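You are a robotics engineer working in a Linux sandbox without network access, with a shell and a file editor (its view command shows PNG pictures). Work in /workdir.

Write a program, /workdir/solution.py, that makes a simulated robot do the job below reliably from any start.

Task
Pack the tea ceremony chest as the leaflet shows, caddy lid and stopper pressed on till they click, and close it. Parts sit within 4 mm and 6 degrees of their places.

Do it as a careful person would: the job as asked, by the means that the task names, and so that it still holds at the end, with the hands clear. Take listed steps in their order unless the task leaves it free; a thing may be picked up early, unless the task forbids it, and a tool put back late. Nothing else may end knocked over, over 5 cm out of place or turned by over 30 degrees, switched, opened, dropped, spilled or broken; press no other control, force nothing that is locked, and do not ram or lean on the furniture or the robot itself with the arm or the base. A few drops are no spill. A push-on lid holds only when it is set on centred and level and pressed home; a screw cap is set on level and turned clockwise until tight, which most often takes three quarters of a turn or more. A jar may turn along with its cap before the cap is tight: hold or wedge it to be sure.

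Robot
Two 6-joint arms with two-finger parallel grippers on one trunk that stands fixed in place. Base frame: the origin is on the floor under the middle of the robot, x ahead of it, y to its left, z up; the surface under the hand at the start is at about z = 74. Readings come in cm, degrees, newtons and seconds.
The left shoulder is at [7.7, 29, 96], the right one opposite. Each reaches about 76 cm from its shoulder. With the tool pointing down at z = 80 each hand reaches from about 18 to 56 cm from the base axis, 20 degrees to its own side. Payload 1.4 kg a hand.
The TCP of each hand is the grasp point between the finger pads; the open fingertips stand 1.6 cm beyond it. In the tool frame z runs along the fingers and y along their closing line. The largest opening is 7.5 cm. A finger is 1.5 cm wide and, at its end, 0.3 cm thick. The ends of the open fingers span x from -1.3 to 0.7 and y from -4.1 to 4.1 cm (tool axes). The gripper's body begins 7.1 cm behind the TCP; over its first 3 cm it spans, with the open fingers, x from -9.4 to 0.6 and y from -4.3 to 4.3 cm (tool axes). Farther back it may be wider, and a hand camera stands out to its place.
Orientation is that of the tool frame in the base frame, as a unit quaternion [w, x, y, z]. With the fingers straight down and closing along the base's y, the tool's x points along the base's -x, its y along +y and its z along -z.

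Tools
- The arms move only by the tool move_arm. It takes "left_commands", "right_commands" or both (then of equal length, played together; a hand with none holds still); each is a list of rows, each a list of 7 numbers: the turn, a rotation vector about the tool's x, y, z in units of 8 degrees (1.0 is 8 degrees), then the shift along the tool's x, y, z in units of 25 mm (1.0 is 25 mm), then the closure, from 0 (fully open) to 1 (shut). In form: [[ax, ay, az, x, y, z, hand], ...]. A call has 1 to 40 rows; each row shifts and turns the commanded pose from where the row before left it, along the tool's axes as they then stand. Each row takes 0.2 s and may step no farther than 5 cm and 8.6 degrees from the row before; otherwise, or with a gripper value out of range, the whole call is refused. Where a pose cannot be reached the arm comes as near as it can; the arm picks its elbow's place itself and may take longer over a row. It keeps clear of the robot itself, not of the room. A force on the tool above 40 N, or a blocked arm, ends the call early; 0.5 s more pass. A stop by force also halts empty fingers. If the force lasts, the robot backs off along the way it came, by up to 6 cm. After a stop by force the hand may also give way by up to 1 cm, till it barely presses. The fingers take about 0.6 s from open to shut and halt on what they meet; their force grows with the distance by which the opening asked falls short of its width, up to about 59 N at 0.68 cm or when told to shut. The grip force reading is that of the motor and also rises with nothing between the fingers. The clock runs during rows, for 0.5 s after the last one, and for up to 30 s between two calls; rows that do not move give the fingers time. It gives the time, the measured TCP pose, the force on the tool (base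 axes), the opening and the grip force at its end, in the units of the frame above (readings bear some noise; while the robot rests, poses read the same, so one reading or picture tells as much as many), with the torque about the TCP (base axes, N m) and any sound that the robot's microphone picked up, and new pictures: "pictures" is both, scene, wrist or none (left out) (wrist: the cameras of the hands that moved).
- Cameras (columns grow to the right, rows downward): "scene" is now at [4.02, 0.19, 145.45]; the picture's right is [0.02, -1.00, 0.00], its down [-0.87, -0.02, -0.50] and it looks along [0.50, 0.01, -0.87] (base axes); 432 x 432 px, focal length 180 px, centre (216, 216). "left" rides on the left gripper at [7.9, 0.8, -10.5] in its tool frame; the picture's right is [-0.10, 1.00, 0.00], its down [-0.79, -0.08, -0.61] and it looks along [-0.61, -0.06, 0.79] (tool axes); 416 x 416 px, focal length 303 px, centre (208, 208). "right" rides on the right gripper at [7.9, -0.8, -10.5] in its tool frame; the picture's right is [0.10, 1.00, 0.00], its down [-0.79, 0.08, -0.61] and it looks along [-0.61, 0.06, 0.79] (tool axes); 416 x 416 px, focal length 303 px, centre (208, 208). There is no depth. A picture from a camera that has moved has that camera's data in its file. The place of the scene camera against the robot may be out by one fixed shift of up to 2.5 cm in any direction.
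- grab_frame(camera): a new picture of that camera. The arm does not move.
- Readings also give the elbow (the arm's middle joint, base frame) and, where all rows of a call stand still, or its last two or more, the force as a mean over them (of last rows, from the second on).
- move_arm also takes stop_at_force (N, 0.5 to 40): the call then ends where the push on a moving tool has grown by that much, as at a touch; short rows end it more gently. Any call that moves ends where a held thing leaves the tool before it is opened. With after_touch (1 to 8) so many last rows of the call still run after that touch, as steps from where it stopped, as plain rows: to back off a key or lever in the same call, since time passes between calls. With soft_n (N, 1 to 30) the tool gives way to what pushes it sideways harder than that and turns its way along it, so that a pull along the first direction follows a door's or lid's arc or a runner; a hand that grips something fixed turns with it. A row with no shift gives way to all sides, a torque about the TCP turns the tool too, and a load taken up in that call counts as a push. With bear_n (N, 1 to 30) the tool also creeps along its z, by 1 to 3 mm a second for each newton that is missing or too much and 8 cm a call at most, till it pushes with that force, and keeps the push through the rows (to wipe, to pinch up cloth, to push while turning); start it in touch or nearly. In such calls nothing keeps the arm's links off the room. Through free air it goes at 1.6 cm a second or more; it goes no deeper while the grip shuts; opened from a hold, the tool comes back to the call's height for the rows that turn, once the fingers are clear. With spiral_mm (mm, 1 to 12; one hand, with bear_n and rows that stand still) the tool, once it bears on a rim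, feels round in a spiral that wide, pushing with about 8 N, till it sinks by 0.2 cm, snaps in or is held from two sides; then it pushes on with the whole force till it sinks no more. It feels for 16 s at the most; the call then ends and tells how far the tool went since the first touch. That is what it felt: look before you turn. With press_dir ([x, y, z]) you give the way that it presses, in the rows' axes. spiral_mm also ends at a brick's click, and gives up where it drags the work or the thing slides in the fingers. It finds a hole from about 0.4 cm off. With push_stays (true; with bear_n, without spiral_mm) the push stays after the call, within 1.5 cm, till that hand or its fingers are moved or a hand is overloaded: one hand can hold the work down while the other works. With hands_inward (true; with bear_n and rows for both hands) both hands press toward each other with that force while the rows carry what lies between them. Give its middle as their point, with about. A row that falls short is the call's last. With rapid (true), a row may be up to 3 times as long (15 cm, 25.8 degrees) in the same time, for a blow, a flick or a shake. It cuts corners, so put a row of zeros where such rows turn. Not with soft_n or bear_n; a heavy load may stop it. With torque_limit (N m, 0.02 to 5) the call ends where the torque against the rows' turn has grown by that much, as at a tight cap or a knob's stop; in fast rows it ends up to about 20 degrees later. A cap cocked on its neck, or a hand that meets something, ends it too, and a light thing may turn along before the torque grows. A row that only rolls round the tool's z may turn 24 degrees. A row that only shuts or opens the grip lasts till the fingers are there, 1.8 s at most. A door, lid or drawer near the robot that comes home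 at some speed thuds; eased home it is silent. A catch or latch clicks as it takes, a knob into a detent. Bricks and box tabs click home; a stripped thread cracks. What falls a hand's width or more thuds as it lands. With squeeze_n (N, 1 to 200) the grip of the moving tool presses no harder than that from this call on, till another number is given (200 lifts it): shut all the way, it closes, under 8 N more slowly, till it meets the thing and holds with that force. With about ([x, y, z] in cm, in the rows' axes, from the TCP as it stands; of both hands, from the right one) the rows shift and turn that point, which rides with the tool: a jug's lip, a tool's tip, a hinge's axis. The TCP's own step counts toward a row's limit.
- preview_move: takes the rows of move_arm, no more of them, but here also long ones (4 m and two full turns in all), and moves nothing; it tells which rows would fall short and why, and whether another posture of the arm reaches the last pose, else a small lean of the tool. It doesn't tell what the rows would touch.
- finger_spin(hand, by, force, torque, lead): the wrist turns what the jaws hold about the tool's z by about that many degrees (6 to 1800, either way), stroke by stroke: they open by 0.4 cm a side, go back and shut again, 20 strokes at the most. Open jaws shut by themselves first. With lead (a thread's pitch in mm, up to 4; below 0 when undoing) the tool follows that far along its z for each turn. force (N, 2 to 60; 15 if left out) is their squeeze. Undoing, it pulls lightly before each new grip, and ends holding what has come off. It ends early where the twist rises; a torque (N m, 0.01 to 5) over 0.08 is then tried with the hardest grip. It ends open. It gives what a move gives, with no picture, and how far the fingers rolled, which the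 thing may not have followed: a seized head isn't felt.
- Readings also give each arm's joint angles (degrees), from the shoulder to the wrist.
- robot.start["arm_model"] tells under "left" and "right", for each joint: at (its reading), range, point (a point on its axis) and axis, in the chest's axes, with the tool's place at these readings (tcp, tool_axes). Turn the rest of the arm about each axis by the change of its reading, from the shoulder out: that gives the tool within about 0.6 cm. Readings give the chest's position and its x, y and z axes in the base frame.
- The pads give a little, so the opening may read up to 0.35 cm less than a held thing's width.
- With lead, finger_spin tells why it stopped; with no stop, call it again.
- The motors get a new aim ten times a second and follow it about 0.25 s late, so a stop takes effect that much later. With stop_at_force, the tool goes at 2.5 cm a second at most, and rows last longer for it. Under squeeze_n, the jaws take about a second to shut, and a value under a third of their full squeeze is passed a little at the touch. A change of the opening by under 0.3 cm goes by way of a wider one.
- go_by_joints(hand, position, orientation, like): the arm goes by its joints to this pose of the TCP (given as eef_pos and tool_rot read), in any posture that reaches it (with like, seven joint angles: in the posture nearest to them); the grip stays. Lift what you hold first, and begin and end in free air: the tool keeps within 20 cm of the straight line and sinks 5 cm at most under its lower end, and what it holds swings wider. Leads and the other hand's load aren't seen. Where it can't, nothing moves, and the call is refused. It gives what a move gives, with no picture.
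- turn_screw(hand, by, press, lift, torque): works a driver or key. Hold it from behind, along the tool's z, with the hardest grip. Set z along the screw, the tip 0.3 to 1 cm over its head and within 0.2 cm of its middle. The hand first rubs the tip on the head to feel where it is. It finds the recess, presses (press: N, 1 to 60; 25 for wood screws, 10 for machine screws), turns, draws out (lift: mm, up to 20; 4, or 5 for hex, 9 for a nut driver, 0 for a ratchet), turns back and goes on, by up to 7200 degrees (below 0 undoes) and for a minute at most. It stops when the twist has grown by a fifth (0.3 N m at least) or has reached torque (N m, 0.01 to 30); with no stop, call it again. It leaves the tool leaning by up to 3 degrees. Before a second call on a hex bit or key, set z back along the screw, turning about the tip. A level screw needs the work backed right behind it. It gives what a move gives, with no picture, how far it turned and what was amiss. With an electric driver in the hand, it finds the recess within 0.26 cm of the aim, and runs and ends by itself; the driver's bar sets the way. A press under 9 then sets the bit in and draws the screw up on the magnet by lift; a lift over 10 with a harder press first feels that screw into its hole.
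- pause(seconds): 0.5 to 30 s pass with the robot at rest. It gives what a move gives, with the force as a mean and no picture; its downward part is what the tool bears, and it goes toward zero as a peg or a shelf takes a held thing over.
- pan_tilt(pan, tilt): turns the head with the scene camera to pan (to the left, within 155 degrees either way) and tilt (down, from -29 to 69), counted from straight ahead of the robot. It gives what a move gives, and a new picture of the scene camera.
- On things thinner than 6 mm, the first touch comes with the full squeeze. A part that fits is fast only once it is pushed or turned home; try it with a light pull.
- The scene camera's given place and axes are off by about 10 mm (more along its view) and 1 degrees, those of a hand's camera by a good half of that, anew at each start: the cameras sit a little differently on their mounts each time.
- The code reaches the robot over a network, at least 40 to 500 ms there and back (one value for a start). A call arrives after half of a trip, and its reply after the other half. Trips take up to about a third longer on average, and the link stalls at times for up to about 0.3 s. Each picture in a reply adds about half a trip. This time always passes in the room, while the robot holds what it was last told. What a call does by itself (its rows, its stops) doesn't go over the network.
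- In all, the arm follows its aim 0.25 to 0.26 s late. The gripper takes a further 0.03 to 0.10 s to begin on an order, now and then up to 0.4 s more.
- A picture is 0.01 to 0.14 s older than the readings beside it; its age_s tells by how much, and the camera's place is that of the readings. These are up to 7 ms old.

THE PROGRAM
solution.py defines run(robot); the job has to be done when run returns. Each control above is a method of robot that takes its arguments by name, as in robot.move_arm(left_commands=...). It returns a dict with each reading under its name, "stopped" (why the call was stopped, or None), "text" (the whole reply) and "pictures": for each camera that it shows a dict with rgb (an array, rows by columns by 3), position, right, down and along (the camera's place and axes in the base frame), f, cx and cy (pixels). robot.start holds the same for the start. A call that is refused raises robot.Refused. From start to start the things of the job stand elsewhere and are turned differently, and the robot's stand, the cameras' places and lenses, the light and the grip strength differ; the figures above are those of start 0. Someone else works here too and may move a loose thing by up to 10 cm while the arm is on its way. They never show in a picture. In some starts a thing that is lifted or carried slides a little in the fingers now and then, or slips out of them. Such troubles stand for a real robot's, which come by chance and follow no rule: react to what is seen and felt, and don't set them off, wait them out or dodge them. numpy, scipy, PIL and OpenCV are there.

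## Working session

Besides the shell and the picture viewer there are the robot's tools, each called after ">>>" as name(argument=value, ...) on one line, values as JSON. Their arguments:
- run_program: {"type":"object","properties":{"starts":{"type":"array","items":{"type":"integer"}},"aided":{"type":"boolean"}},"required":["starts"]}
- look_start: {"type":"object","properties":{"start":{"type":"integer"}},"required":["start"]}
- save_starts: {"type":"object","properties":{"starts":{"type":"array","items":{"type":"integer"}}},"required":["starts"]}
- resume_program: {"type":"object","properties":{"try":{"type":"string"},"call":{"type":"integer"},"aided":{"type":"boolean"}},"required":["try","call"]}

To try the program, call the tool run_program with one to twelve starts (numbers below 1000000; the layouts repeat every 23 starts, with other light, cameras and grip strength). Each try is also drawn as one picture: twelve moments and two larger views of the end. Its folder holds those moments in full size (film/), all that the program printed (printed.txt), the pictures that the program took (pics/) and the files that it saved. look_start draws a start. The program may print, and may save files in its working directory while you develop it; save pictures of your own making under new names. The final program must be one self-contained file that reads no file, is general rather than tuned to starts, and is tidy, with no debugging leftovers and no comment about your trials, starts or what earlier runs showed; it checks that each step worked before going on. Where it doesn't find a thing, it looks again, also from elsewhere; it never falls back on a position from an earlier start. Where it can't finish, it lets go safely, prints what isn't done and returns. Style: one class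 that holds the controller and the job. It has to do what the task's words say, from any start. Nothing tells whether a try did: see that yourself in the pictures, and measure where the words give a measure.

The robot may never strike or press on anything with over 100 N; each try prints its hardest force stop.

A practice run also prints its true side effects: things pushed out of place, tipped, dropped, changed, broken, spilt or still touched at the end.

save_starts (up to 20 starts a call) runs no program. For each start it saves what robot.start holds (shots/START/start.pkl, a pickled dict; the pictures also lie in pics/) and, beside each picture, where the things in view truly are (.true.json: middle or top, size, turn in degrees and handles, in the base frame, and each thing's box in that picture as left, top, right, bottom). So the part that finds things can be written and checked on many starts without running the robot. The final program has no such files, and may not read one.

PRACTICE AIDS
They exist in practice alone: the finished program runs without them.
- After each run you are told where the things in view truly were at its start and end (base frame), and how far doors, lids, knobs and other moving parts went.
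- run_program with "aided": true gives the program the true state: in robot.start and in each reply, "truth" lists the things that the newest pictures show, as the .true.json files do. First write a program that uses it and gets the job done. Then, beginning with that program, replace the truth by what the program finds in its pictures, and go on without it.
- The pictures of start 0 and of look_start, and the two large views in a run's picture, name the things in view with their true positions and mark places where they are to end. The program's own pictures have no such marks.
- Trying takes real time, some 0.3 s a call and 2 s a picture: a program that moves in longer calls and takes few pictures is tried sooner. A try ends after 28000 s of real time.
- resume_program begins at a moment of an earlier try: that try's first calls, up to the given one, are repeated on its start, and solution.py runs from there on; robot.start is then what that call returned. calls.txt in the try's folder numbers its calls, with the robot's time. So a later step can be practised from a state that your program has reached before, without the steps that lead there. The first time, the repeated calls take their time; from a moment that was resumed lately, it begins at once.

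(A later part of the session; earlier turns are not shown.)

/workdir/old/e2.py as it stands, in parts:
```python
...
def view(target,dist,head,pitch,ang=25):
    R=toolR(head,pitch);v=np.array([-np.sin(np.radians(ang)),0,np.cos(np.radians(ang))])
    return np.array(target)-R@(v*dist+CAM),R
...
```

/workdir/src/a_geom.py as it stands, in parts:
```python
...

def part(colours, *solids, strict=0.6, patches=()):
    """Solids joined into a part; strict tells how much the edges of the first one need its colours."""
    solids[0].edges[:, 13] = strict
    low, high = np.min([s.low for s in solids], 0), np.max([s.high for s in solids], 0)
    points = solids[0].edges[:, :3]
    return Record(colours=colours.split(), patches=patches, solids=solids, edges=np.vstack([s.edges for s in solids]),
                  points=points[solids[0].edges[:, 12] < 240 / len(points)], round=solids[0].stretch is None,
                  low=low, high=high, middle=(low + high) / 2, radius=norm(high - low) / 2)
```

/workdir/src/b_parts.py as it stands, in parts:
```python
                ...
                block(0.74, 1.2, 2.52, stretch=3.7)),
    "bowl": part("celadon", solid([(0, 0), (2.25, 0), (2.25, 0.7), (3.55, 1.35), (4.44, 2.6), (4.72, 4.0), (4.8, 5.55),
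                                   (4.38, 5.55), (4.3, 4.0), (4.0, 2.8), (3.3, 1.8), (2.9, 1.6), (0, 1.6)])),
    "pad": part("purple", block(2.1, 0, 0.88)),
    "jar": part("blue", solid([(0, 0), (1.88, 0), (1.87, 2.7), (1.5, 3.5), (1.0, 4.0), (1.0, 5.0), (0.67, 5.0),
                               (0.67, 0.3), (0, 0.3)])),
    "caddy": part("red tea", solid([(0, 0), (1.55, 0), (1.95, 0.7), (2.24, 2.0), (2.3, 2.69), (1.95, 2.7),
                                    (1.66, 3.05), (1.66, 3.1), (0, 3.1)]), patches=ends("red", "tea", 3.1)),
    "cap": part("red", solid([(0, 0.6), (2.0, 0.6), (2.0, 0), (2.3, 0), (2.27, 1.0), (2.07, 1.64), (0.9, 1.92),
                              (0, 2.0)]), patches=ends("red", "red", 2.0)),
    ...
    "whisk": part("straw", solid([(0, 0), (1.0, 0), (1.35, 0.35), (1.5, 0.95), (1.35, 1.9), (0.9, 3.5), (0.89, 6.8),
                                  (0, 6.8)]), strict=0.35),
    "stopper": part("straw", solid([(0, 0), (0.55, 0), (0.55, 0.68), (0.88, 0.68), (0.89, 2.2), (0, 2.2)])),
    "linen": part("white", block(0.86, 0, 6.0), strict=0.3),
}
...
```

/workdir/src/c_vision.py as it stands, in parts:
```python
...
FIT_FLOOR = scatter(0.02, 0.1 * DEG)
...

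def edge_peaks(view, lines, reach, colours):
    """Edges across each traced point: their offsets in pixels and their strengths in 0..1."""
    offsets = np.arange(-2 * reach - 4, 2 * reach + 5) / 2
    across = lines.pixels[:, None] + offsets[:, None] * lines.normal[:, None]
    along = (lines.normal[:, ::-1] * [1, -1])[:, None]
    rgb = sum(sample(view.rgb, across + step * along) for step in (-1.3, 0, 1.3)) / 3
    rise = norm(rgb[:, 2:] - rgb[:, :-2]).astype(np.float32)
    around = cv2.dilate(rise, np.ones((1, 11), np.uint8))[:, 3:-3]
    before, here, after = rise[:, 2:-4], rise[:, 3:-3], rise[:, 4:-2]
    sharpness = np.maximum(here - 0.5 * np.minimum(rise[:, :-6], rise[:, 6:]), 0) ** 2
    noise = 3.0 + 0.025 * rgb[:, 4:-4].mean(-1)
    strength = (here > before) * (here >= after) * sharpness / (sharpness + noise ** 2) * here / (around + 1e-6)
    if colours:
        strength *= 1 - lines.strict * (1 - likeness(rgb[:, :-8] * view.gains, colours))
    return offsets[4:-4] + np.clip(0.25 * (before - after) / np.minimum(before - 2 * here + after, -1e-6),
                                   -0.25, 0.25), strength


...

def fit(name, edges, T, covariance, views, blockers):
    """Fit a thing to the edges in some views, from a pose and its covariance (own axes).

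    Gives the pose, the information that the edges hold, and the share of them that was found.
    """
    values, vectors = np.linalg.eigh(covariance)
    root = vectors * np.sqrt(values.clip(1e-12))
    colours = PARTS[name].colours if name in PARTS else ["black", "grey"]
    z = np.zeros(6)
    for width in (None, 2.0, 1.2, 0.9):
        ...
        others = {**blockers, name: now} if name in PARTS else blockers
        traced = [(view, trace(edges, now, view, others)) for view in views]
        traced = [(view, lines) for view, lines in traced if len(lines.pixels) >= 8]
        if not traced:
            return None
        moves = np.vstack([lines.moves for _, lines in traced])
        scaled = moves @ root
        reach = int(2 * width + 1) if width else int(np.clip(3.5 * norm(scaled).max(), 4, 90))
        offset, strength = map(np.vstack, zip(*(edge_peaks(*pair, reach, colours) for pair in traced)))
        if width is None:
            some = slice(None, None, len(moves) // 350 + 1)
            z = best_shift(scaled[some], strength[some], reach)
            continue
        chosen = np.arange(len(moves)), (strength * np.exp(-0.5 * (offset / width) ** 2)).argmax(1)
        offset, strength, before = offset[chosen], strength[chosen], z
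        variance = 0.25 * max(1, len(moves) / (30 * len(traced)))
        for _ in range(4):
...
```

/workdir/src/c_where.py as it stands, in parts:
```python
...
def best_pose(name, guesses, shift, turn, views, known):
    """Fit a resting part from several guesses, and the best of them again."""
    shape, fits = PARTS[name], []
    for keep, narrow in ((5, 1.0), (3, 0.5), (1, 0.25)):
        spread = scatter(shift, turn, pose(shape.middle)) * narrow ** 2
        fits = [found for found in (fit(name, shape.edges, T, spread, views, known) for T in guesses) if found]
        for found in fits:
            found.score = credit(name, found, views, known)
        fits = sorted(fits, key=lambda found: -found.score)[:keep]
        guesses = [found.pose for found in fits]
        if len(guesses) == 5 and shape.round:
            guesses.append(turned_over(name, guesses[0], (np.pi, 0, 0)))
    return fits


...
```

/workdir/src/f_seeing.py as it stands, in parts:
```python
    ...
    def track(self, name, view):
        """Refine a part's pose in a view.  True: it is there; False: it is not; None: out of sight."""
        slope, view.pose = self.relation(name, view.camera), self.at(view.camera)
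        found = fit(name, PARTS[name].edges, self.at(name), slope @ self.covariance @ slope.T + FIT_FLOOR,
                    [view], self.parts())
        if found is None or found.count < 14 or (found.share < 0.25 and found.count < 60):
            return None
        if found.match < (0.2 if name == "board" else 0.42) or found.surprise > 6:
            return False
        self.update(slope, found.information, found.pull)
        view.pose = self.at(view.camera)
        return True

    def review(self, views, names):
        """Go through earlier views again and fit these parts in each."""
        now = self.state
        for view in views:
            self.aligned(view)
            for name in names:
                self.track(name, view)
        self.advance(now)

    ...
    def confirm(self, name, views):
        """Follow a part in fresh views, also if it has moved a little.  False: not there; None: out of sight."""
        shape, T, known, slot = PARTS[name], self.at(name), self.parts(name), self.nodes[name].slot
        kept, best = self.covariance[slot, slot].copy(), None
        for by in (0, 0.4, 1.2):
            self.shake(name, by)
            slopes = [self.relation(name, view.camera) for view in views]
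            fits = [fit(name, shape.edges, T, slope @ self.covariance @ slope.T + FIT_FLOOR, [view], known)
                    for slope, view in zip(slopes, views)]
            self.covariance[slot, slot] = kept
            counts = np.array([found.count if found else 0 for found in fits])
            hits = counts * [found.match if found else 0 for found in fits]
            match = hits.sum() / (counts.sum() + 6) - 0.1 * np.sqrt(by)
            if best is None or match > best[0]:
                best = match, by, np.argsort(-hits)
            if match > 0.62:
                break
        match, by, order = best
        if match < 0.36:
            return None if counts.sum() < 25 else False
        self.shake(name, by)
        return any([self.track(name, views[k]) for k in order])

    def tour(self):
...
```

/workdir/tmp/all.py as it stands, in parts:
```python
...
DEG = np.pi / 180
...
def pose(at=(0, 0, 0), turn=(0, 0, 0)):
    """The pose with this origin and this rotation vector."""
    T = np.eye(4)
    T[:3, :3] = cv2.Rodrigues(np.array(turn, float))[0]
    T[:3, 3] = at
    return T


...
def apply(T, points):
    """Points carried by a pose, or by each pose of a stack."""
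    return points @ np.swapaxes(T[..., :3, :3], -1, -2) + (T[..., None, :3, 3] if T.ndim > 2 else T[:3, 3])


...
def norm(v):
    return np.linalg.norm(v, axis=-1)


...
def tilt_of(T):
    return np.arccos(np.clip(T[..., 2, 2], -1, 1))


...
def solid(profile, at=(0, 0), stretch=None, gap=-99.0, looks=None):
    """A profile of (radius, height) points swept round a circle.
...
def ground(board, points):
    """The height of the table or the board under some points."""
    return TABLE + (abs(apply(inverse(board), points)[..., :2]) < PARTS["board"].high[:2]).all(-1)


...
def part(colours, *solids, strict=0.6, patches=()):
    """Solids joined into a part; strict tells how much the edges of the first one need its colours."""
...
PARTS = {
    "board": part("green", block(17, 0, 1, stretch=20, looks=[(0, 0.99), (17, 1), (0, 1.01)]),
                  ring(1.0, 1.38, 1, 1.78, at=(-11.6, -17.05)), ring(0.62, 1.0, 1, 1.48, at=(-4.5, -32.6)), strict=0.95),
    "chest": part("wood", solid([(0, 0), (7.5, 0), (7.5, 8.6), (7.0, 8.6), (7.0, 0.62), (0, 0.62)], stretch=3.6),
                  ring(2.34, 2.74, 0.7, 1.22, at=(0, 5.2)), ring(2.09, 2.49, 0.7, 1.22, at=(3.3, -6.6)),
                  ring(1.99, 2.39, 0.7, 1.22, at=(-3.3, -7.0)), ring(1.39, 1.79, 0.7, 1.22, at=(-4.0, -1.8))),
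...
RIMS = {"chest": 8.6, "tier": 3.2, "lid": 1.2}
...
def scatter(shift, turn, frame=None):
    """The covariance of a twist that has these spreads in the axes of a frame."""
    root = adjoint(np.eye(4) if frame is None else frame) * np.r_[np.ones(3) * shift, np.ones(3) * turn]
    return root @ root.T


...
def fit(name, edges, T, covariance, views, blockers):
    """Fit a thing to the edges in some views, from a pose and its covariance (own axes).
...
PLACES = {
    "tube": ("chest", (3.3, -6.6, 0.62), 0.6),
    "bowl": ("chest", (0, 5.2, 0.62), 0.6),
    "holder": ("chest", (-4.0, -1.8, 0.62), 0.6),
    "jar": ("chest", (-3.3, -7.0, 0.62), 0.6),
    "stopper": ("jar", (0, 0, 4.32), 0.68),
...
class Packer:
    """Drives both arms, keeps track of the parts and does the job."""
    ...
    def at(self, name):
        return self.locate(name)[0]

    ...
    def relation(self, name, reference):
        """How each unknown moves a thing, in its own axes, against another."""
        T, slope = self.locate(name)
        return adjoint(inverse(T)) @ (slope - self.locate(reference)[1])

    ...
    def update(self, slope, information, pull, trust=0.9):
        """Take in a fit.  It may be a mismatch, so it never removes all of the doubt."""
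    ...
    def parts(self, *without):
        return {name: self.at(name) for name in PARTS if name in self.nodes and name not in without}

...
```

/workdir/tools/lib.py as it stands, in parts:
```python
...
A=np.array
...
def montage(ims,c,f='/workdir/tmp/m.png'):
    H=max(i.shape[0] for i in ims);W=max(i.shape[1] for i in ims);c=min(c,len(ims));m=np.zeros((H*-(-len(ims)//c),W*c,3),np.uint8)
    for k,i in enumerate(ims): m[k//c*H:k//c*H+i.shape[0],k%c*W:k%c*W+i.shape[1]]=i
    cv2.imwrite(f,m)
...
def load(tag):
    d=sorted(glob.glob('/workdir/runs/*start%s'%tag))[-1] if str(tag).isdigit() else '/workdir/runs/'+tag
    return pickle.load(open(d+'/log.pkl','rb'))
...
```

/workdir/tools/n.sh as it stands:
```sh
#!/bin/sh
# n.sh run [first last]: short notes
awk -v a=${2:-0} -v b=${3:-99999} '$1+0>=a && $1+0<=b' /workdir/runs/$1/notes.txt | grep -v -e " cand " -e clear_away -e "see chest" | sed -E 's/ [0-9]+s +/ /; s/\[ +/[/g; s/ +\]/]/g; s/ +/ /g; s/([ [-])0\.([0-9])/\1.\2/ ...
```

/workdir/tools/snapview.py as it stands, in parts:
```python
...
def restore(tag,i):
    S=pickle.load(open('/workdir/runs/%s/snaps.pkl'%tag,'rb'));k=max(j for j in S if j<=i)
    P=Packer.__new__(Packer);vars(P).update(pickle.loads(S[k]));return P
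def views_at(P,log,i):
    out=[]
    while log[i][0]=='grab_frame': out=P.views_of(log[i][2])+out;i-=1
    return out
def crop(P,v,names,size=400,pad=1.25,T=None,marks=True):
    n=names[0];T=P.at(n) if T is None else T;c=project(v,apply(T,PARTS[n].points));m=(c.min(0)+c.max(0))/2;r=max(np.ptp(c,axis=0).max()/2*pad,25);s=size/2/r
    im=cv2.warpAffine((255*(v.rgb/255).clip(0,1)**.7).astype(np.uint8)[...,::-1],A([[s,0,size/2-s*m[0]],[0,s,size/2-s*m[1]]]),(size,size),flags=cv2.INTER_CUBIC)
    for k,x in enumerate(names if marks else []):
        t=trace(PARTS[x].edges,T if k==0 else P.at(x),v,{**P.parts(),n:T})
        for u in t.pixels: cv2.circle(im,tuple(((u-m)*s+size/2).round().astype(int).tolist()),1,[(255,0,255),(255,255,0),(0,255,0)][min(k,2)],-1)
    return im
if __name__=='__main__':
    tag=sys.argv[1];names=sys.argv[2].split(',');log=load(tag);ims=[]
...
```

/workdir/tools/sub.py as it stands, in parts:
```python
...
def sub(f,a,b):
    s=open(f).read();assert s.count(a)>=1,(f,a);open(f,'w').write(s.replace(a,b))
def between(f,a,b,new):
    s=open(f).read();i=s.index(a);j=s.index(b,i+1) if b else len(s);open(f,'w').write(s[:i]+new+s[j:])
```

```bash
cd /workdir && awk '/== linen pack/,/== case pack/' runs/020_start0/notes.txt | sed -E 's/ [0-9]+s +/ /; s/\[ +/[/g; s/ +\]/]/g; s/ +/ /g; s/([ [-])0\.([0-9])/\1.\2/g; s/F \[[^]]*\] //' | cut -c1-130
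```

```text
324 == linen pack
324 pick linen right h4.8 p15 last at [53.1 -37.51 74.] t0 TRUE [52.1, -37.2, 77.0] 0
327 see linen True r87/77 
329 see linen True r76/92 
334 settle 4 [.1 -.02 .04]
335 picked linen True w 1.62
337 see linen True r72/60 
343 see chest True l79/427 r85/669 
343 see holder True l56/38 r71/77 bel [.05 -.1 -.04] t0.5 TRUE [-.03 -.03 -.02] t0
343 see linen True l79/29 r78/60 bel [-.11 .05 9.06] t1.7 TRUE [-.1 0. 9.] t3
346 see chest True l79/413 r85/578 
346 see holder True l52/35 r80/40 bel [.03 -.1 -.04] t0.2 TRUE [-.03 -.03 -.02] t0
346 see linen True l74/27 r80/60 bel [.14 .19 4.54] t0.9 TRUE [.2 .1 4.5] t0
348 settle 2 [-.01 -.01 -.03]
350 see chest True l78/411 r77/553 
350 see holder True l47/29 r74/32 l33/30 r68/33 l36/32 r71/34 bel [.02 -.1 -.03] t0.1 TRUE [-.03 -.03 -.02] t0
350 see linen True l63/28 r76/60 bel [.1 .1 3.93] t0.6 TRUE [.1 .1 3.9] t1
351 @dipped tool [-.09 -.07 3.28] bel [-.09 -.1 3.28] t1.0 TRUE [-.1 0. 3.2] t2
352 @lowered tool [.04 .12 3.02] bel [.05 .13 3.02] t0.2 TRUE [0. .1 3.] t1
353 @home tool [.06 .11 0.] bel [.06 .11 0.] t0.2 TRUE [0. .1 0.] t1
358 see chest True l78/436 r88/658 
358 see linen True l82/28 r82/43 bel [-.01 .13 .01] t0.9 TRUE [0. .1 0.] t0
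358 SITS linen True bel [-.01 .13 .01] t0.9 TRUE [0. .1 0.] t0
358 == cap pack
358 pick cap right h1.0 p15 last at [45.75 -36.42 74.68] t17 TRUE [44.8, -36.5, 75.6] 16
361 see cap True r75/106 
363 see cap True r72/125 
364 settle 0 [-.07 .06 .01]
365 picked cap True w 4.56
367 see cap True r72/110 
367 park left
374 see chest True l86/318 r73/309 
374 see caddy True l60/61 r62/150 l62/61 r64/152 l62/61 r65/153 bel [.15 .2 .05] t0.8 TRUE [.2 .2 .02] t0
374 see cap True l78/11 r58/107 l77/11 r59/107 l72/11 r59/107 bel [.13 -.26 4.48] t0.5 TRUE [-.01 -.4 4.4] t1
377 see chest True l85/304 r76/263 
377 see caddy True l42/33 r44/86 l43/33 r49/89 l37/38 r42/87 bel [.14 .19 .08] t0.8 TRUE [.2 .2 .02] t0
377 see cap True l51/17 r60/107 l59/17 r60/107 l68/16 r60/108 bel [.09 -.1 1.12] t1.1 TRUE [-0. -.2 1.1] t1
385 settle 8 [-.04 0. -.02]
387 see chest True l88/301 r78/246 
387 see caddy True l36/30 r39/91 l45/27 r47/87 l38/17 r27/81 bel [.18 .14 .22] t2.3 TRUE [.2 .2 .02] t0
387 see cap True l43/18 r60/107 l65/18 r60/107 l57/17 r61/86 bel [-.05 .16 .63] t0.8 TRUE [0. 0. .7] t1
392 settle 5 [.04 .02 .08]
394 see chest True l88/303 r74/249 
394 see caddy True l42/31 r51/104 l44/31 r51/104 l41/34 r57/96 bel [.2 .15 .2] t2.5 TRUE [.2 .2 .02] t0
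394 see cap True l48/18 r58/107 l60/17 r59/107 l60/19 r59/107 bel [.03 .17 .95] t0.7 TRUE [0. 0. 1.1] t1
395 @dipped tool [.11 .04 .34] bel [-.07 .09 .34] t1.1 TRUE [-.1 -.1 .6] t0
396 @lowered tool [-.04 .07 .05] bel [-.19 .12 .05] t2.4 TRUE [-.1 0. 0.] t2
397 @press 3 tool [-.01 0. 1.45] bel [-.25 .08 -.08] t2.2 TRUE [-.1 0. .1] t2
398 @press 7 tool [-.01 .01 1.45] bel [-.3 .01 -.17] t2.1 TRUE [-.1 0. .1] t2
399 @press 10 tool [-.01 .01 1.45] bel [-.32 -.01 -.26] t2.1 TRUE [0. 0. 0.] t2
400 ODD {'heard': 'snap'}
400 @press 14 tool [-0. .01 1.45] bel [-.36 -.03 -.41] t2.0 TRUE [0. 0. 0.] t1
405 see chest True l87/315 r81/357 
405 see cap True l43/58 r68/123 l51/50 r68/125 l51/45 r68/124 bel [-.24 -.05 -.09] t1.7 TRUE [0. 0. 0.] t0
405 SITS cap True bel [-.24 -.05 -.09] t1.7 TRUE [0. 0. 0.] t0
405 == tier pack
405 pick tier left h1.7 p20 last at [54.8 26.95 75.02] t0 TRUE [53.0, 27.2, 76.6] 0
405 park right
409 see tier True l71/656 
411 see tier True l67/614 
412 settle 0 [.02 -0. .04]
413 picked tier True w .55
415 see tier True l66/512 
421 see chest True r89/291 - 
421 see tier True r70/488 l71/512 bel [.14 .26 4.12] t0.7 y0.0 TRUE [.2 .1 3.95] t1 y0
424 see chest True r93/197 - 
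424 see tier True r73/586 l71/513 bel [.03 -.02 1.29] t0.2 y0.1 TRUE [-0. -.2 1.35] t0 y0
431 settle 7 [-.03 -.01 -.08]
433 see chest True r92/189 l92/117 
433 see tier True r80/607 l72/513 bel [.07 -.1 .82] t0.4 y-.1 TRUE [-0. -.2 .75] t1 y-1
434 @dipped tool [0. -.03 .36] bel [0. -.02 .35] t0.6 y-.1 TRUE [-0. -.2 .25] t1 y-1
435 @lowered tool [-.07 -.01 -.01] bel [-.07 -0. -.02] t0.2 y-.1 TRUE [-.1 -.1 -.05] t0 y0
440 see chest True l89/26 r69/124 
440 see tier True l79/644 r67/632 bel [-.12 -.05 -.03] t0.0 y0.2 TRUE [-.1 -.1 -.05] t0 y0
440 SITS tier True bel [-.12 -.05 -.03] t0.0 y0.2 TRUE [-.1 -.1 -.05] t0 y0
440 == fan pack
440 pick fan left h1.1 p15 last at [34.81 28.01 75.] t0 TRUE [33.0, 28.0, 75.8] 0
443 see fan True l72/190 
445 see fan True l75/144 
446 settle 0 [.03 -0. -.04]
447 picked fan True w 1.74
449 see fan True l81/134 
455 see chest True r97/64 l97/78 
455 see tier True r73/434 l75/592 bel [-.14 -.08 -.01] t0.1 y0.1 TRUE [-.1 -.1 -.05] t0 y0
455 see fan True r84/125 l86/134 bel [.05 .03 4.36] t2.6 y0.1 TRUE [.1 .06 3.88] t3 y0
458 see chest True r97/64 l96/29 
458 see tier True r62/417 l69/592 bel [-.13 -.08 -.01] t0.1 y0.1 TRUE [-.1 -.1 -.05] t0 y0
458 see fan True r80/128 l93/132 bel [.09 -.06 1.38] t0.2 y0.0 TRUE [.1 -.04 1.18] t2 y0
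461 settle 3 [-.05 -.02 -.08]
463 see chest True r96/64 l97/71 
463 see tier True r65/407 l67/578 bel [-.13 -.08 -.01] t0.2 y0.1 TRUE [-.1 -.1 -.05] t0 y0
463 see fan True r84/132 l94/133 bel [.05 -.09 .78] t0.4 y0.1 TRUE [.1 -.04 .68] t2 y0
464 @dipped tool [-.02 .01 .32] bel [-.03 .02 .33] t0.9 y0.2 TRUE [0. .06 .18] t1 y0
465 @lowered tool [-.06 -.03 .09] bel [-.06 -.04 .11] t0.3 y0.0 TRUE [-.1 -.04 -.02] t2 y0
470 see chest True l99/28 r96/64 
470 see fan True l58/188 r92/102 bel [-.05 -.03 .02] t0.9 y-.0 TRUE [-.1 -.04 -.02] t0 y0
470 SITS fan True bel [-.05 -.03 .02] t0.9 y-.0 TRUE [-.1 -.04 -.02] t0 y0
470 == case pack
```

```bash
cd /workdir && awk '$1+0>=384' runs/020_start11/notes.txt | head -30 | sed -E 's/ [0-9]+s +/ /; s/\[ +/[/g; s/ +\]/]/g; s/ +/ /g; s/([ [-])0\.([0-9])/\1.\2/g; s/F \[[^]]*\] //' | cut -c1-150; echo; awk '$1+0>=52 && $1+0<=82' runs/020_start4/notes.txt | sed -E 's/ [0-9]+s +/ /; s/\[ +/[/g; s/ +\]/]/g; s/ +/ /g'| cut -c1-150;  awk '$1+0>=480 && $1+0<=490' runs/020_start0/notes.txt | cut -c1-130
```

```text
384 see chest True l78/418 r81/429 
384 see whisk True l82/27 r73/52 bel [.08 .11 .06] t0.4 TRUE [.2 .11 0.] t0
384 SITS whisk True bel [.08 .11 .06] t0.4 TRUE [.2 .11 0.] t0
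384 == caddy pack
384 pick caddy right h2.3 p40 last at [62.31 -26.68 74.78] t18 TRUE [63.1, -27.1, 76.1] 22
387 see caddy True r54/128 r53/128 r52/129 
387 ERR pick the right hand cannot reach [63. -27. 81.]
397 cand caddy .49 [62.3 -26.6 74.7] t20
406 cand caddy .67 [62.1 -26.6 74.7] t23
406 searched caddy 18 [62.13 -26.61 74.69] TRUE [63.1, -27.1, 76.1]
406 pick caddy right h2.3 p45 last at [62.13 -26.61 74.69] t23 TRUE [63.1, -27.1, 76.1] 22
409 see caddy True r49/126 r49/126 r50/125 
411 see caddy False r42/134 r43/133 r45/132 
411 ERR pick the caddy is not where it was
421 cand caddy .46 [62.3 -26.6 74.7] t20
430 cand caddy .44 [62.5 -26.3 74.5] t14
430 searched caddy 18 [62.49 -26.28 74.48] TRUE [63.1, -27.1, 76.1]
430 pick caddy right h2.3 p35 last at [62.49 -26.28 74.48] t14 TRUE [63.1, -27.1, 76.1] 22
433 see caddy False r40/151 r42/140 r42/140 
433 ERR pick the caddy is not where it was
443 cand caddy .48 [62.3 -26.6 74.7] t19
452 cand caddy .45 [62.5 -26.3 74.5] t15
452 searched caddy 18 [62.45 -26.27 74.51] TRUE [63.1, -27.1, 76.1]
452 pick caddy right h2.3 p35 last at [62.45 -26.27 74.51] t15 TRUE [63.1, -27.1, 76.1] 22
455 see caddy True r41/164 r54/131 r53/130 
455 picked caddy False w 6.99
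455 ERR persist the caddy could not be brought to its place
455 Traceback (most recent call last):

52 == case clear_away
52 == fan clear_away
52 == tier clear_away
52 == cap clear_away
52 == linen clear_away
52 == caddy clear_away
52 == whisk clear_away
52 == pad clear_away
52 == stopper clear_away
52 == jar clear_away
52 == holder clear_away
52 == bowl clear_away
52 == tube clear_away
52 == chest g
52 pick chest left h7.0 p25 last at [52.05 5.24 75.04] t0 TRUE [52.6, 4.6, 79.3] 0
55 see chest False l17/651 l19/524 
55 ERR pick the chest is not where it was
65 cand chest 0.79 [45.8 7. 75.] t0 0.33 [45.7 10.7 75.] t0 0.31 [42.1 10.5 75.] t0
65 searched chest 9 [45.78 6.99 75.] TRUE [46.4, 6.4, 79.3]
65 pick chest left h7.0 p15 last at [45.78 6.99 75.] t0 TRUE [46.4, 6.4, 79.3] 0
68 see chest True l86/680 
70 see chest True l81/698 
75 settle 4 [-0.02 -0.08 -0.06]
76 picked chest True w 0.57
76 park right
82 see chest True l86/657 
82 == tube pack
82 pick tube left h3.7 p50 last at [32.91 -23.33 75.] t0 TRUE [33.2, -23.7, 77.5] 0
486 765s     see chest True r94/59 l96/51 
486 765s     see tier True r72/861 l78/502 bel [-0.13 -0.1   0.01] t0.2 y0.1 TRUE [-0.1  -0.1  -0.05] t0 y0
486 765s     see case True r94/43 l79/127 bel [0.24 0.26 4.16] t0.9 y0.3 TRUE [0.21 0.33 3.98] t1 y0
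489 768s     see chest False r89/59 l96/37 
489 768s    ERR set_down the chest is not where it was
```

```bash
cd /workdir/tools && cat > ../tools/pair.py <<'E'
from snapview import *
# pair.py name run:call[:view] ...
ims=[];logs={};names=sys.argv[1].split(',');size=int(os.environ.get('size',380));pad=float(os.environ.get('pad',1.3))
for a in sys.argv[2:]:
    tag,i,*k=a.split(':');i=int(i)
    if tag not in logs: logs[tag]=load(tag)
    P=restore(tag,i);v=views_at(P,logs[tag],i)[int(k[0]) if k else -1]
    ims+= [crop(P,v,names,size,pad,marks=False),crop(P,v,names,size,pad)]
montage(ims,4)
E
python pair.py caddy 020_start11:387 020_start11:409 020_start11:411 020_start0:296 020_start13:308 020_start0:377
```

```text
(no output)
```

View /workdir/tmp/m.png

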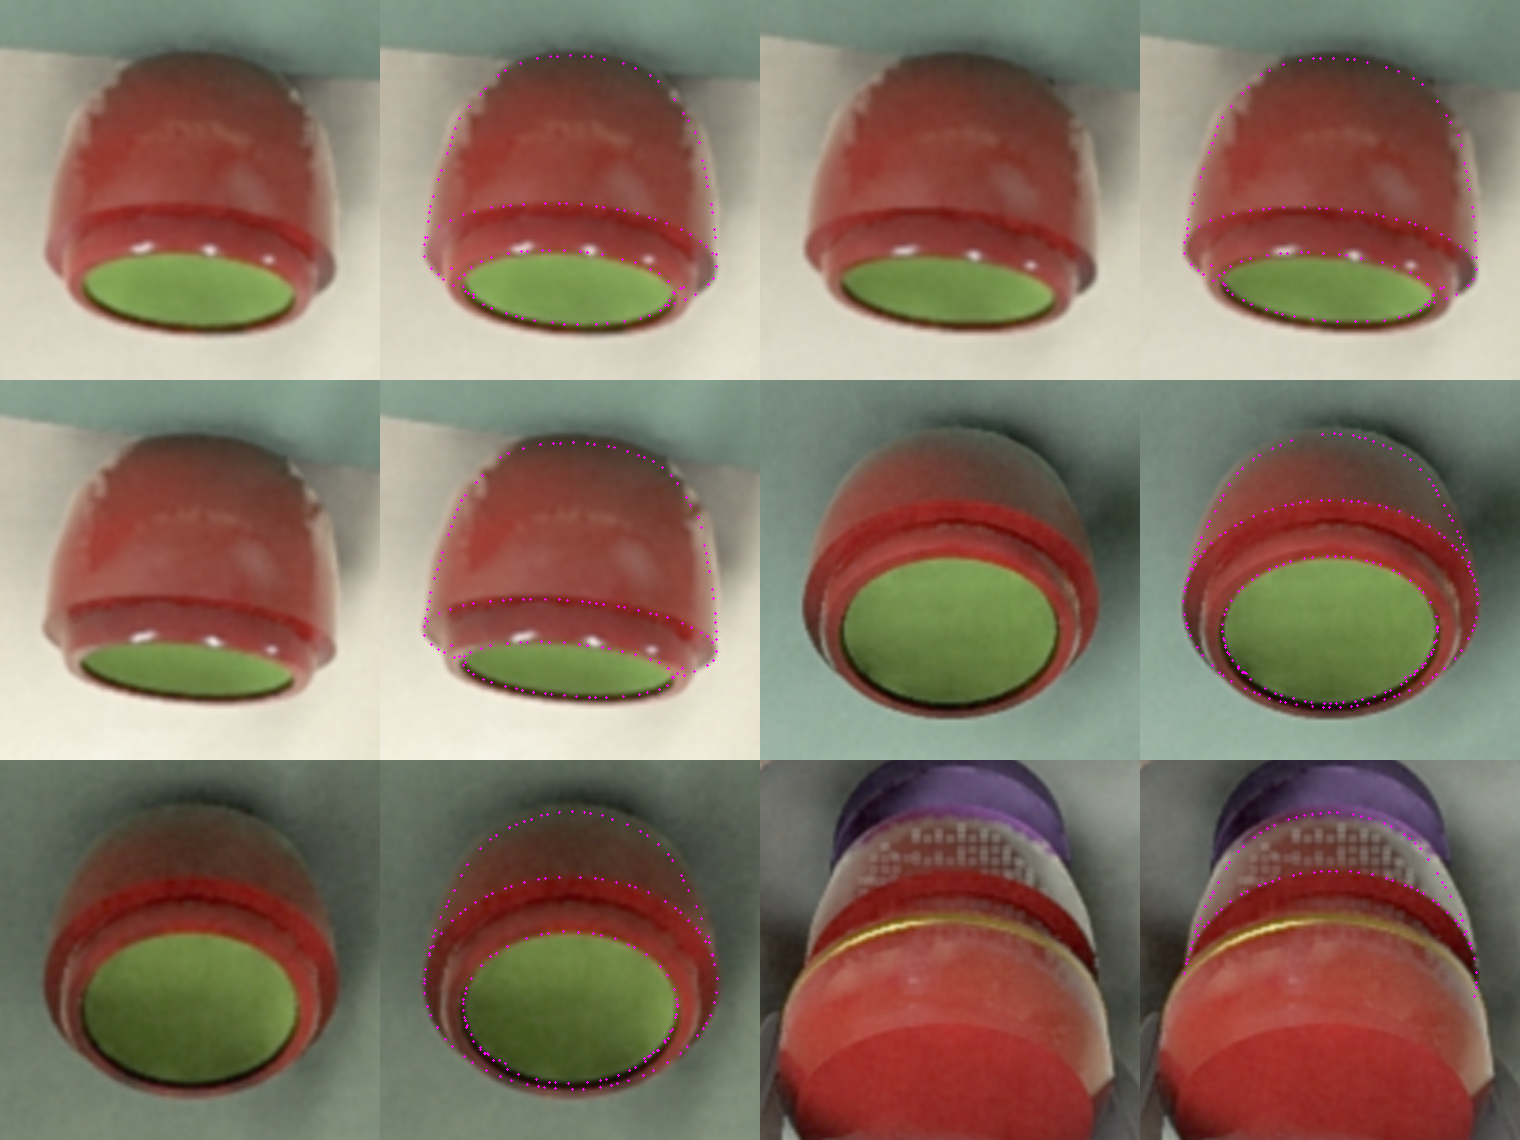

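```bash
cd /workdir/tools && cat > t_track.py <<'E'
from snapview import *
import re,collections
# re-fit each confirm of some runs at its believed pose; also at a decoy pose 3 cm aside
def one(tag):
    log=load(tag);S=pickle.load(open('/workdir/runs/%s/snaps.pkl'%tag,'rb'));out=[]
    for l in open('/workdir/runs/%s/notes.txt'%tag):
        m=re.match(r'(\d+) \d+s +see (\w+) (True|False)',l)
        if not m or m[2] in RIMS or (NAMES and m[2] not in NAMES): continue
        i,n=int(m[1]),m[2];P=Packer.__new__(Packer);vars(P).update(pickle.loads(S[i]));V=views_at(P,log,i)
        f=[fit(n,PARTS[n].edges,P.at(n),scatter(.1,1.5*DEG),[v],P.parts(n)) for v in V];f=[x for x in f if x]
        if f: out.append((n,P.nodes[n].parent if P.nodes[n].parent in PARTS else 'hand',sum(x.match*x.count for x in f)/(6+sum(x.count for x in f)),'%s:%d'%(tag,i)))
    return out
NAMES=os.environ.get('names','').split()
if __name__=='__main__':
    from multiprocessing import Pool
    R=collections.defaultdict(list)
    for o in Pool(2).map(one,sys.argv[1:]):
        for n,p,m,w in o: R[n,p].append((m,w))
    for n in PARTS:
        if any(k[0]==n for k in R): print('%-7s'%n,*['%s n%d %.0f/%.0f/%.0f %s |'%(p,len(R[n,p]),*100*np.percentile([x[0] for x in R[n,p]],[0,20,50]),min(R[n,p])[1][1:].replace('_start','s')) for p in ('board','hand','chest') if R.get((n,p))])
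E
python t_track.py 020_start0 020_start11 020_start13 020_start4 019_start0 019_start13
```

```text
bowl    board n12 52/68/73 20s4:129 | hand n26 46/53/59 20s4:133 | chest n70 42/49/56 20s4:303 |
pad     board n14 3/76/82 19s13:248 | hand n35 57/75/79 20s4:289 | chest n12 74/77/80 20s13:266 |
jar     board n12 71/72/75 20s4:206 | hand n32 48/53/56 20s11:220 | chest n26 52/57/61 19s0:404 |
caddy   board n15 35/51/57 20s11:433 | hand n46 48/54/57 20s4:363 | chest n31 9/41/60 20s4:484 |
cap     board n6 45/47/51 20s13:377 | hand n18 44/47/51 20s4:487 | chest n6 50/55/57 20s4:465 |
fan     board n6 72/73/77 20s0:443 | hand n13 69/80/84 20s4:588 | chest n3 67/67/67 20s4:595 |
holder  board n12 68/78/80 20s0:128 | hand n27 52/62/67 20s11:168 | chest n15 51/58/65 20s4:412 |
case    board n6 77/77/80 20s0:473 | hand n11 77/79/83 20s13:512 |
tube    board n12 51/65/68 20s11:63 | hand n46 50/59/64 19s0:223 | chest n32 55/58/61 20s4:326 |
whisk   board n12 67/69/71 20s4:315 | hand n29 60/66/69 20s4:334 | chest n6 68/71/73 20s4:346 |
stopper board n12 72/73/75 19s0:388 | hand n27 53/64/67 20s4:253 | chest n9 62/68/70 20s11:280 |
linen   board n6 65/67/70 20s4:401 | hand n12 63/68/73 20s4:406 | chest n3 64/67/72 20s4:428 |
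```

```bash
cd /workdir/tools && python pair.py cap 020_start13:377 020_start0:361 020_start0:367 020_start4:487 020_start4:465:0 020_start4:465:1
```

```text
(no output)
```

View /workdir/tmp/m.png

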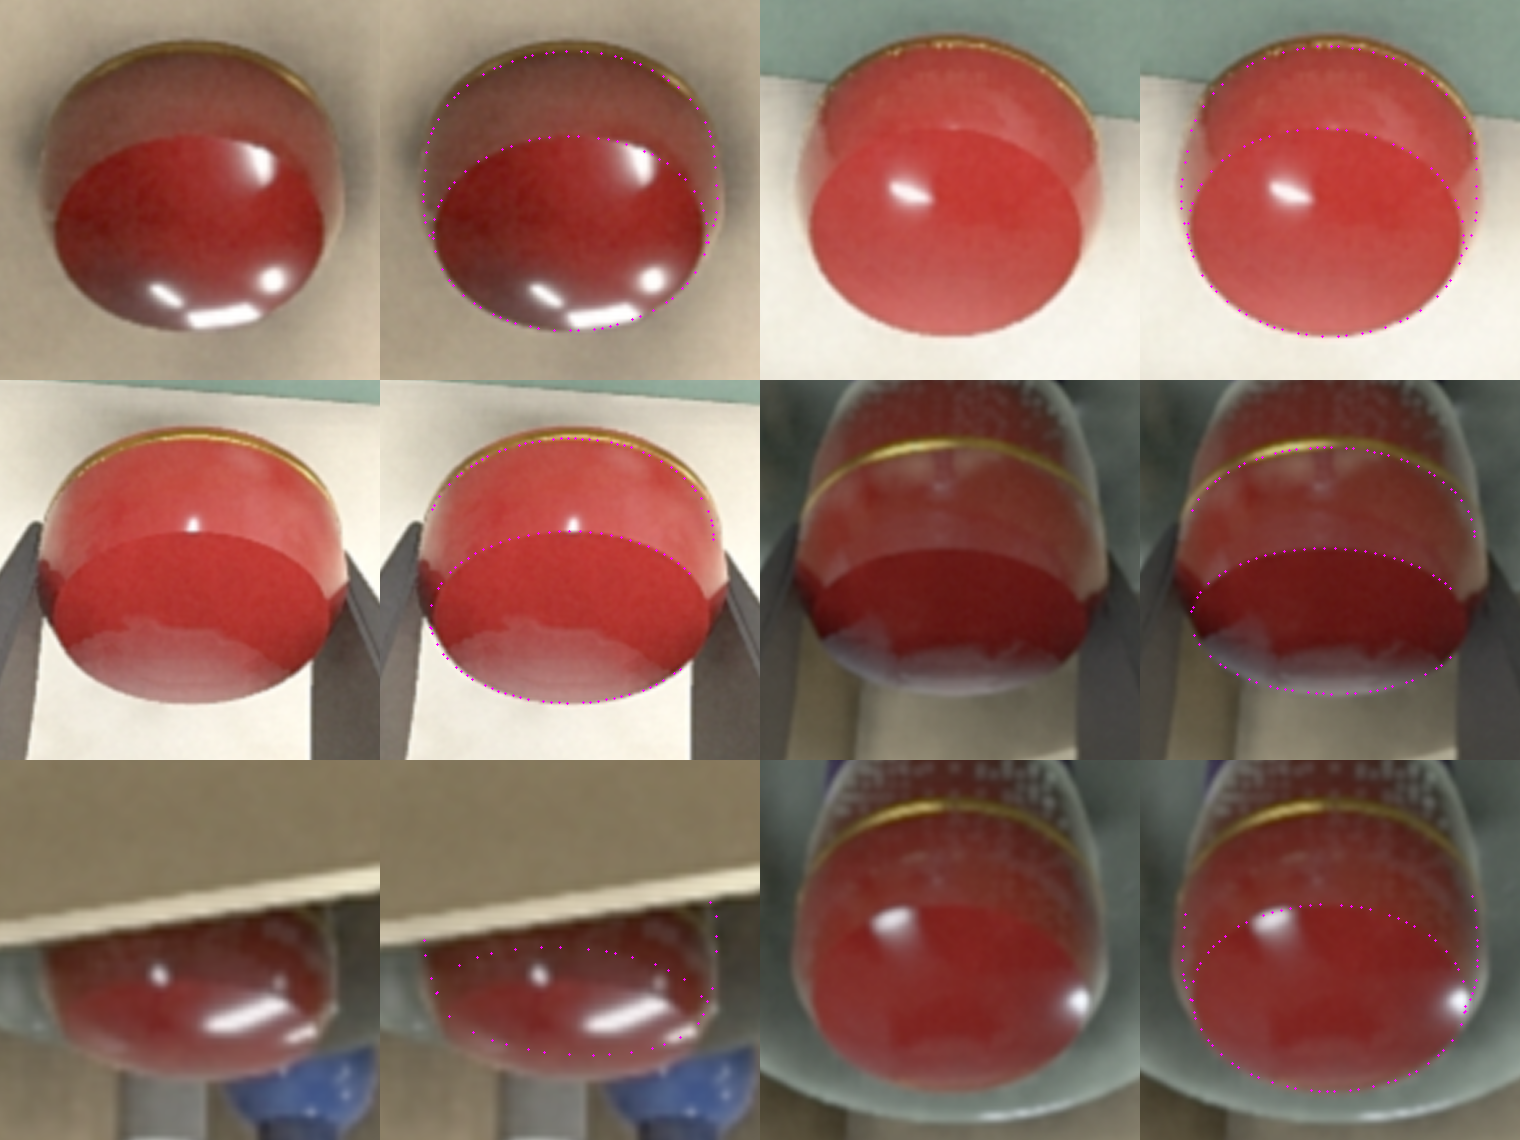

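```bash
cd /workdir/tools && cat > t_shape.py <<'E'
from snapview import *
import re,collections
TAGS='020_start0 020_start11 020_start13 020_start4 019_start0 019_start13 019_start11'.split()
def data():
    D=collections.defaultdict(list)
    for tag in TAGS:
        log=load(tag);S=pickle.load(open('/workdir/runs/%s/snaps.pkl'%tag,'rb'));cnt=collections.Counter()
        for l in open('/workdir/runs/%s/notes.txt'%tag):
            m=re.match(r'(\d+) \d+s +see (\w+) (True)',l)
            if not m or m[2] not in PROF: continue
            i,n=int(m[1]),m[2];P=Packer.__new__(Packer);vars(P).update(pickle.loads(S[i]));par=P.nodes[n].parent;cnt[n,par]+=1
            if cnt[n,par]>(2 if par!='chest' else 3): continue
            V=views_at(P,log,i);T=P.at(n);cov=scatter(.15,2*DEG,pose(PARTS[n].middle))
            if par in PARTS and tilt_of(T)<4*DEG:
                def z(x): return P.at('chest')[2,3] if x=='chest' else z(PLACES[x][0])+PLACES[x][1][2]
                c=apply(T,PARTS[n].middle);T=pose((*c[:2],z(n) if par=='chest' else ground(P.at('board'),c)));cov=scatter((.15,.15,.03),.3*DEG)
            for v in V: D[n].append((T,cov,v,{k:x for k,x in P.parts(n,'board').items() if norm((x-T)[:2,3])<14}))
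        del log
    return D
PROF=dict(
cap=([(0, 0.6), (2.0, 0.6), (2.0, 0), (2.3, 0), (2.3, 1.0), (2.07, 1.64), (0.9, 1.92),(0, 2.0)],[(3,0),(4,0),(4,1),(5,0),(5,1),(6,1)]),
caddy=([(0, 0), (1.62, 0), (2.02, 0.7), (2.26, 2.0), (2.3, 2.69), (1.95, 2.7),(1.66, 3.05), (1.66, 3.1), (0, 3.1)],[(1,0),(2,0),(3,0),(4,0),((4,5),1),((6,7),0),((6,7,8),1)]),
bowl=([(0, 0), (2.25, 0), (2.25, 0.7), (3.55, 1.35), (4.44, 2.6), (4.72, 4.0), (4.8, 5.55),(4.38, 5.55), (4.3, 4.0), (4.0, 2.8), (3.3, 1.8), (2.9, 1.6), (0, 1.6)],[(4,0),(5,0),(6,0),(7,0),((6,7),1)]),
jar=([(0, 0), (1.88, 0), (1.87, 2.7), (1.5, 3.5), (1.0, 4.0), (1.0, 5.0), (0.67, 5.0),(0.67, 0.3), (0, 0.3)],[(1,0),(2,0),(2,1),(3,0),(4,1),((4,5),0),((6,7),0),((5,6),1)]),
tube=([(0, 0), (1.95, 0), (1.96, 5.0), (1.69, 5.0), (1.69, 0.6), (1.5, 0.4), (0, 0.4)],[(1,0),(2,0),((3,4),0),((2,3),1)]),
holder=([(0, 0), (1.28, 0), (1.3, 4.0), (0.99, 4.0), (0.99, 0.6), (0.8, 0.4), (0, 0.4)],[(1,0),(2,0),((3,4),0),((2,3),1)]))
def score(n,prof,strict=.25):
    PARTS[n]=part(' '.join(PARTS[n].colours),solid(prof),strict=strict)
    f=[fit(n,PARTS[n].edges,T,c,[v],k) for T,c,v,k in D[n]];f=[x for x in f if x and x.count>20]
    return np.mean([x.match for x in f])
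def one(a):
    n=a.split('_')[0];p,free=PROF[a];p=A(p,float);s0=best=score(n,p)
    for step in (.08,.04,.02):
        for r,c in free:
            for d in (step,-step):
                q=p.copy();q[r,c]+=d*(1+c*.5);s=score(n,q)
                if s>best+.001: p,best=q,s;break
    return '%s %d %.3f %.3f %s'%(a,len(D[n]),s0,best,[tuple(x) for x in p.round(2).tolist()])
if __name__=='__main__':
    D=data();from multiprocessing import Pool
    PROF['bowl_r']=([(0, 0), (2.25, 0), (2.25, 0.7), (3.55, 1.35), (4.44, 2.6), (4.72, 4.0), (4.8, 5.4),(4.74,5.54),(4.6,5.6),(4.46,5.54),(4.4, 5.4), (4.3, 4.0), (4.0, 2.8), (3.3, 1.8), (2.9, 1.6), (0, 1.6)],[(4,0),(5,0),((6,7),0),((9,10),0),((6,7,8,9,10),1)])
    PROF['caddy_r']=([(0, 0), (1.62, 0), (2.02, 0.7), (2.26, 2.0), (2.3, 2.69), (1.93, 2.7),(1.93,3.08),(1.88,3.17),(1.8,3.2),(1.72,3.17),(1.67, 3.05), (0, 3.05)],[(1,0),(2,0),(3,0),(4,0),((4,5),1),((5,6,7),0),((9,10),0),((6,7,8,9),1),((10,11),1)])
    for o in Pool(2).imap(one,PROF): print(o,flush=True)
E
timeout 570 python t_shape.py
```

```text
cap 23 0.690 0.751 [(0.0, 0.6), (2.0, 0.6), (2.0, 0.0), (2.34, 0.0), (2.38, 1.0), (2.01, 1.64), (0.9, 1.8), (0.0, 2.0)]
caddy 60 0.697 0.769 [(0.0, 0.0), (1.64, 0.0), (2.1, 0.7), (2.3, 2.0), (2.3, 2.72), (1.95, 2.73), (1.62, 3.05), (1.62, 3.1), (0.0, 3.1)]
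bowl 77 0.676 0.687 [(0.0, 0.0), (2.25, 0.0), (2.25, 0.7), (3.55, 1.35), (4.4, 2.6), (4.68, 4.0), (4.78, 5.55), (4.38, 5.55), (4.3, 4.0), (4.0, 2.8), (3.3, 1.8), (2.9, 1.6), (0.0, 1.6)]
jar 75 0.770 0.776 [(0.0, 0.0), (1.9, 0.0), (1.87, 2.7), (1.54, 3.5), (1.0, 4.0), (1.0, 5.0), (0.67, 5.0), (0.67, 0.3), (0.0, 0.3)]
tube 75 0.743 0.758 [(0.0, 0.0), (1.99, 0.0), (2.0, 5.0), (1.69, 5.0), (1.69, 0.6), (1.5, 0.4), (0.0, 0.4)]
holder 59 0.820 0.834 [(0.0, 0.0), (1.32, 0.0), (1.3, 3.94), (0.99, 3.94), (0.99, 0.6), (0.8, 0.4), (0.0, 0.4)]
bowl_r 77 0.755 0.769 [(0.0, 0.0), (2.25, 0.0), (2.25, 0.7), (3.55, 1.35), (4.5, 2.6), (4.72, 4.0), (4.8, 5.4), (4.74, 5.54), (4.6, 5.6), (4.46, 5.54), (4.4, 5.4), (4.3, 4.0), (4.0, 2.8), (3.3, 1.8), (2.9, 1.6), (0.0, 1.6)]
caddy_r 60 0.666 0.765 [(0.0, 0.0), (1.66, 0.0), (2.12, 0.7), (2.2, 2.0), (2.3, 2.69), (2.01, 2.7), (2.01, 3.08), (1.96, 3.17), (1.8, 3.2), (1.68, 3.17), (1.63, 3.08), (0.0, 3.08)]
```

```bash
cd /workdir/src && PYTHONPATH=../tools python - <<'E'
from sub import *
between('b_parts.py','    "bowl": part','    "pad": part','''    "bowl": part("celadon", solid([(0, 0), (2.25, 0), (2.25, 0.7), (3.55, 1.35), (4.47, 2.6), (4.72, 4.0), (4.8, 5.4),
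                                   (4.74, 5.54), (4.6, 5.6), (4.46, 5.54), (4.4, 5.4), (4.3, 4.0), (4.0, 2.8),
                                   (3.3, 1.8), (2.9, 1.6), (0, 1.6)])),
''')
sub('b_parts.py',"(1.88, 0), (1.87, 2.7), (1.5, 3.5)","(1.9, 0), (1.88, 2.7), (1.54, 3.5)")
sub('b_parts.py',"(1.55, 0), (1.95, 0.7), (2.24, 2.0), (2.3, 2.69), (1.95, 2.7),","(1.64, 0), (2.08, 0.7), (2.28, 2.0), (2.3, 2.71), (1.95, 2.72),")
sub('b_parts.py',"(1.66, 3.05), (1.66, 3.1)","(1.63, 3.05), (1.63, 3.1)")
sub('b_parts.py',"(2.3, 0), (2.27, 1.0), (2.07, 1.64), (0.9, 1.92),","(2.33, 0), (2.36, 1.0), (2.02, 1.64), (0.9, 1.88),")
sub('b_parts.py',"(1.28, 0), (1.3, 4.0), (0.99, 4.0)","(1.31, 0), (1.3, 3.96), (0.99, 3.96)")
sub('b_parts.py',"(1.95, 0), (1.96, 5.0)","(1.99, 0), (1.99, 5.0)")
sub('b_parts.py',"strict=0.35","strict=0.15")
sub('b_parts.py',"strict=0.3)","strict=0.12)")
sub('a_geom.py',"strict=0.6, patches","strict=0.25, patches")
sub('c_vision.py',"def edge_peaks(view, lines, reach, colours):","def edge_peaks(view, lines, reach, colours, fussy):")
sub('c_vision.py',"1 - lines.strict * (1","1 - fussy * lines.strict * (1")
sub('c_vision.py',"def fit(name, edges, T, covariance, views, blockers):\n    \"\"\"Fit a thing to the edges in some views, from a pose and its covariance (own axes).","def fit(name, edges, T, covariance, views, blockers, fussy=1.0):\n    \"\"\"Fit a thing to the edges in some views, from a pose and its covariance (own axes); fussy weighs its colours.")
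sub('c_vision.py',"reach, colours) for pair","reach, colours, fussy) for pair")
sub('c_where.py',"spread, views, known) for T in guesses)","spread, views, known, 2.0) for T in guesses)")
sub('f_seeing.py',"if match > 0.62:","if match > 0.64:")
sub('f_seeing.py',"if match < 0.36:","if match < 0.4:")
sub('f_seeing.py',"        return any([self.track(name, views[k]) for k in order])\n","        for k in order:\n            self.track(name, views[k])\n        return True\n")
between('f_seeing.py','''        """Refine a part's pose in a view.''',"    def review",'''        """Refine a part's pose in a view, if that shows it well."""
        slope, view.pose = self.relation(name, view.camera), self.at(view.camera)
        found = fit(name, PARTS[name].edges, self.at(name), slope @ self.covariance @ slope.T + FIT_FLOOR,
                    [view], self.parts())
        if found and found.count >= 14 and found.surprise < 6:
            if found.match > (0.7 if found.share < 0.25 and found.count < 60 else 0.2 if name == "board" else 0.46):
                self.update(slope, found.information, found.pull)
                view.pose = self.at(view.camera)

''')
E
cd ../tools; pad=2.5 python pair.py pad 019_start13:246 019_start13:248; ./n.sh 019_start13 243 266 | cut -c1-140; cat t_find.py
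```

```text
243 see stopper True l82/29 r83/32 bel [-.11 -.09 -.03] t0.2 TRUE [0. 0. -.02] t0
243 SITS stopper True bel [-.11 -.09 -.03] t0.2 TRUE [0. 0. -.02] t0
243 == pad pack
243 pick pad right h1.0 p15 last at [60.63 -25.37 75.03] t0 TRUE [61.3, -25.1, 75.4] 0
246 see pad True r91/59 
248 see pad False r3/80 r4/70 
248 ERR pick the pad is not where it was
258 searched pad 9 [60.67 -25.33 75.03] TRUE [61.3, -25.1, 75.4]
258 pick pad right h1.0 p15 last at [60.67 -25.33 75.03] t0 TRUE [61.3, -25.1, 75.4] 0
261 see pad True r97/61 
263 see pad True r38/71 r77/72 
from lib import *
import lib
TAGS='100 101 102 107 116 117 118 119 120 121 127 129 132 135 137'.split()
def gauge(P,tr):
    N=[n for n in ('board',*RIMS) if n in P.nodes];a,b=[A([tr[n]['centre'][:2] for n in N]),A([P.at(n)[:2,3] for n in N])];za,zb=(a-a.mean(0))@[1,1j],(b-b.mean(0))@[1,1j]
    return yawed(np.angle(za@zb.conj()),[*a.mean(0),0])@pose([*-b.mean(0),0])
SC={}
for fn in ('box_fits','small_fits'):
    def w(name,*a,f=getattr(lib,fn)):
        r=f(name,*a);SC[name]=sorted(r,key=lambda f:-f.score);return r
    setattr(lib,fn,w)
def survey(tag,small=True):
    l=load(tag);P=Packer(Record(start=l[0][2]));V=[];t0=time.time()
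    for i,(c,k,r) in enumerate(l):
        if i: P.note(r)
        vs=P.views_of(r)
        for v in vs: v.i=i
        V+=vs
        if c=='pan_tilt': P.find_board(r);break
    tr=first_truth(l[:i+1]);out=[tag];f=P.candidates
    if not small: P.candidates=lambda n,v:f(n,v) if n in RIMS else []
    P.make_map(V);G=gauge(P,tr)
    for n in list(PARTS)[1:]:
        if n not in P.nodes: out.append('\n    MISS %s %s'%(n,['%.2f'%f.score for f in SC.get(n,[])][:4]));continue
        T=G@P.at(n);t=tr.get(n);f=SC[n][0]
        if not t: out.append(n+'?');continue
        e=apply(T,PARTS[n].middle)-t['centre'];tt=min(t['tilt'],180-t['tilt']) if n in REVERSIBLE else t['tilt'];dt=tilt_of(T)/DEG-tt;per=360 if n in MARKS else 180;dy=0 if PARTS[n].round else (yaw_of(T)/DEG-t['yaw']-90+per/2)%per-per/2
        if norm(e)>.6 or abs(dt)>6 or abs(dy)>3: out.append('\n    BAD %s %s dt%.0f dy%.0f m%.2f s%.2f'%(n,e,dt,dy,f.match,f.score))
        else: out.append('%s%.0f'%(n[:3],100*f.score))
        if n in MARKS: out.append('(%.0f/%.0f)'%tuple(100*mark_strength(n,P.at(n)@yawed(a),V,P.parts(n)) for a in (0,np.pi)))
    if small: pickle.dump((P.parts(),{h:(P.at(h+' base'),P.arms[h].errors) for h in SIDE}),open(f'/workdir/tmp/w{tag}.pkl','wb'))
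    out.append('%.0fs'%(time.time()-t0))
    return P,V,' '.join(sorted(out,key=lambda s:s[0]=='\n'))
def one(tag): return survey(tag,'big' not in os.environ)[2]
if __name__=='__main__':
    from multiprocessing import Pool
    for o in Pool(2).imap(one,sys.argv[1:] or TAGS): print(o,flush=True)
```

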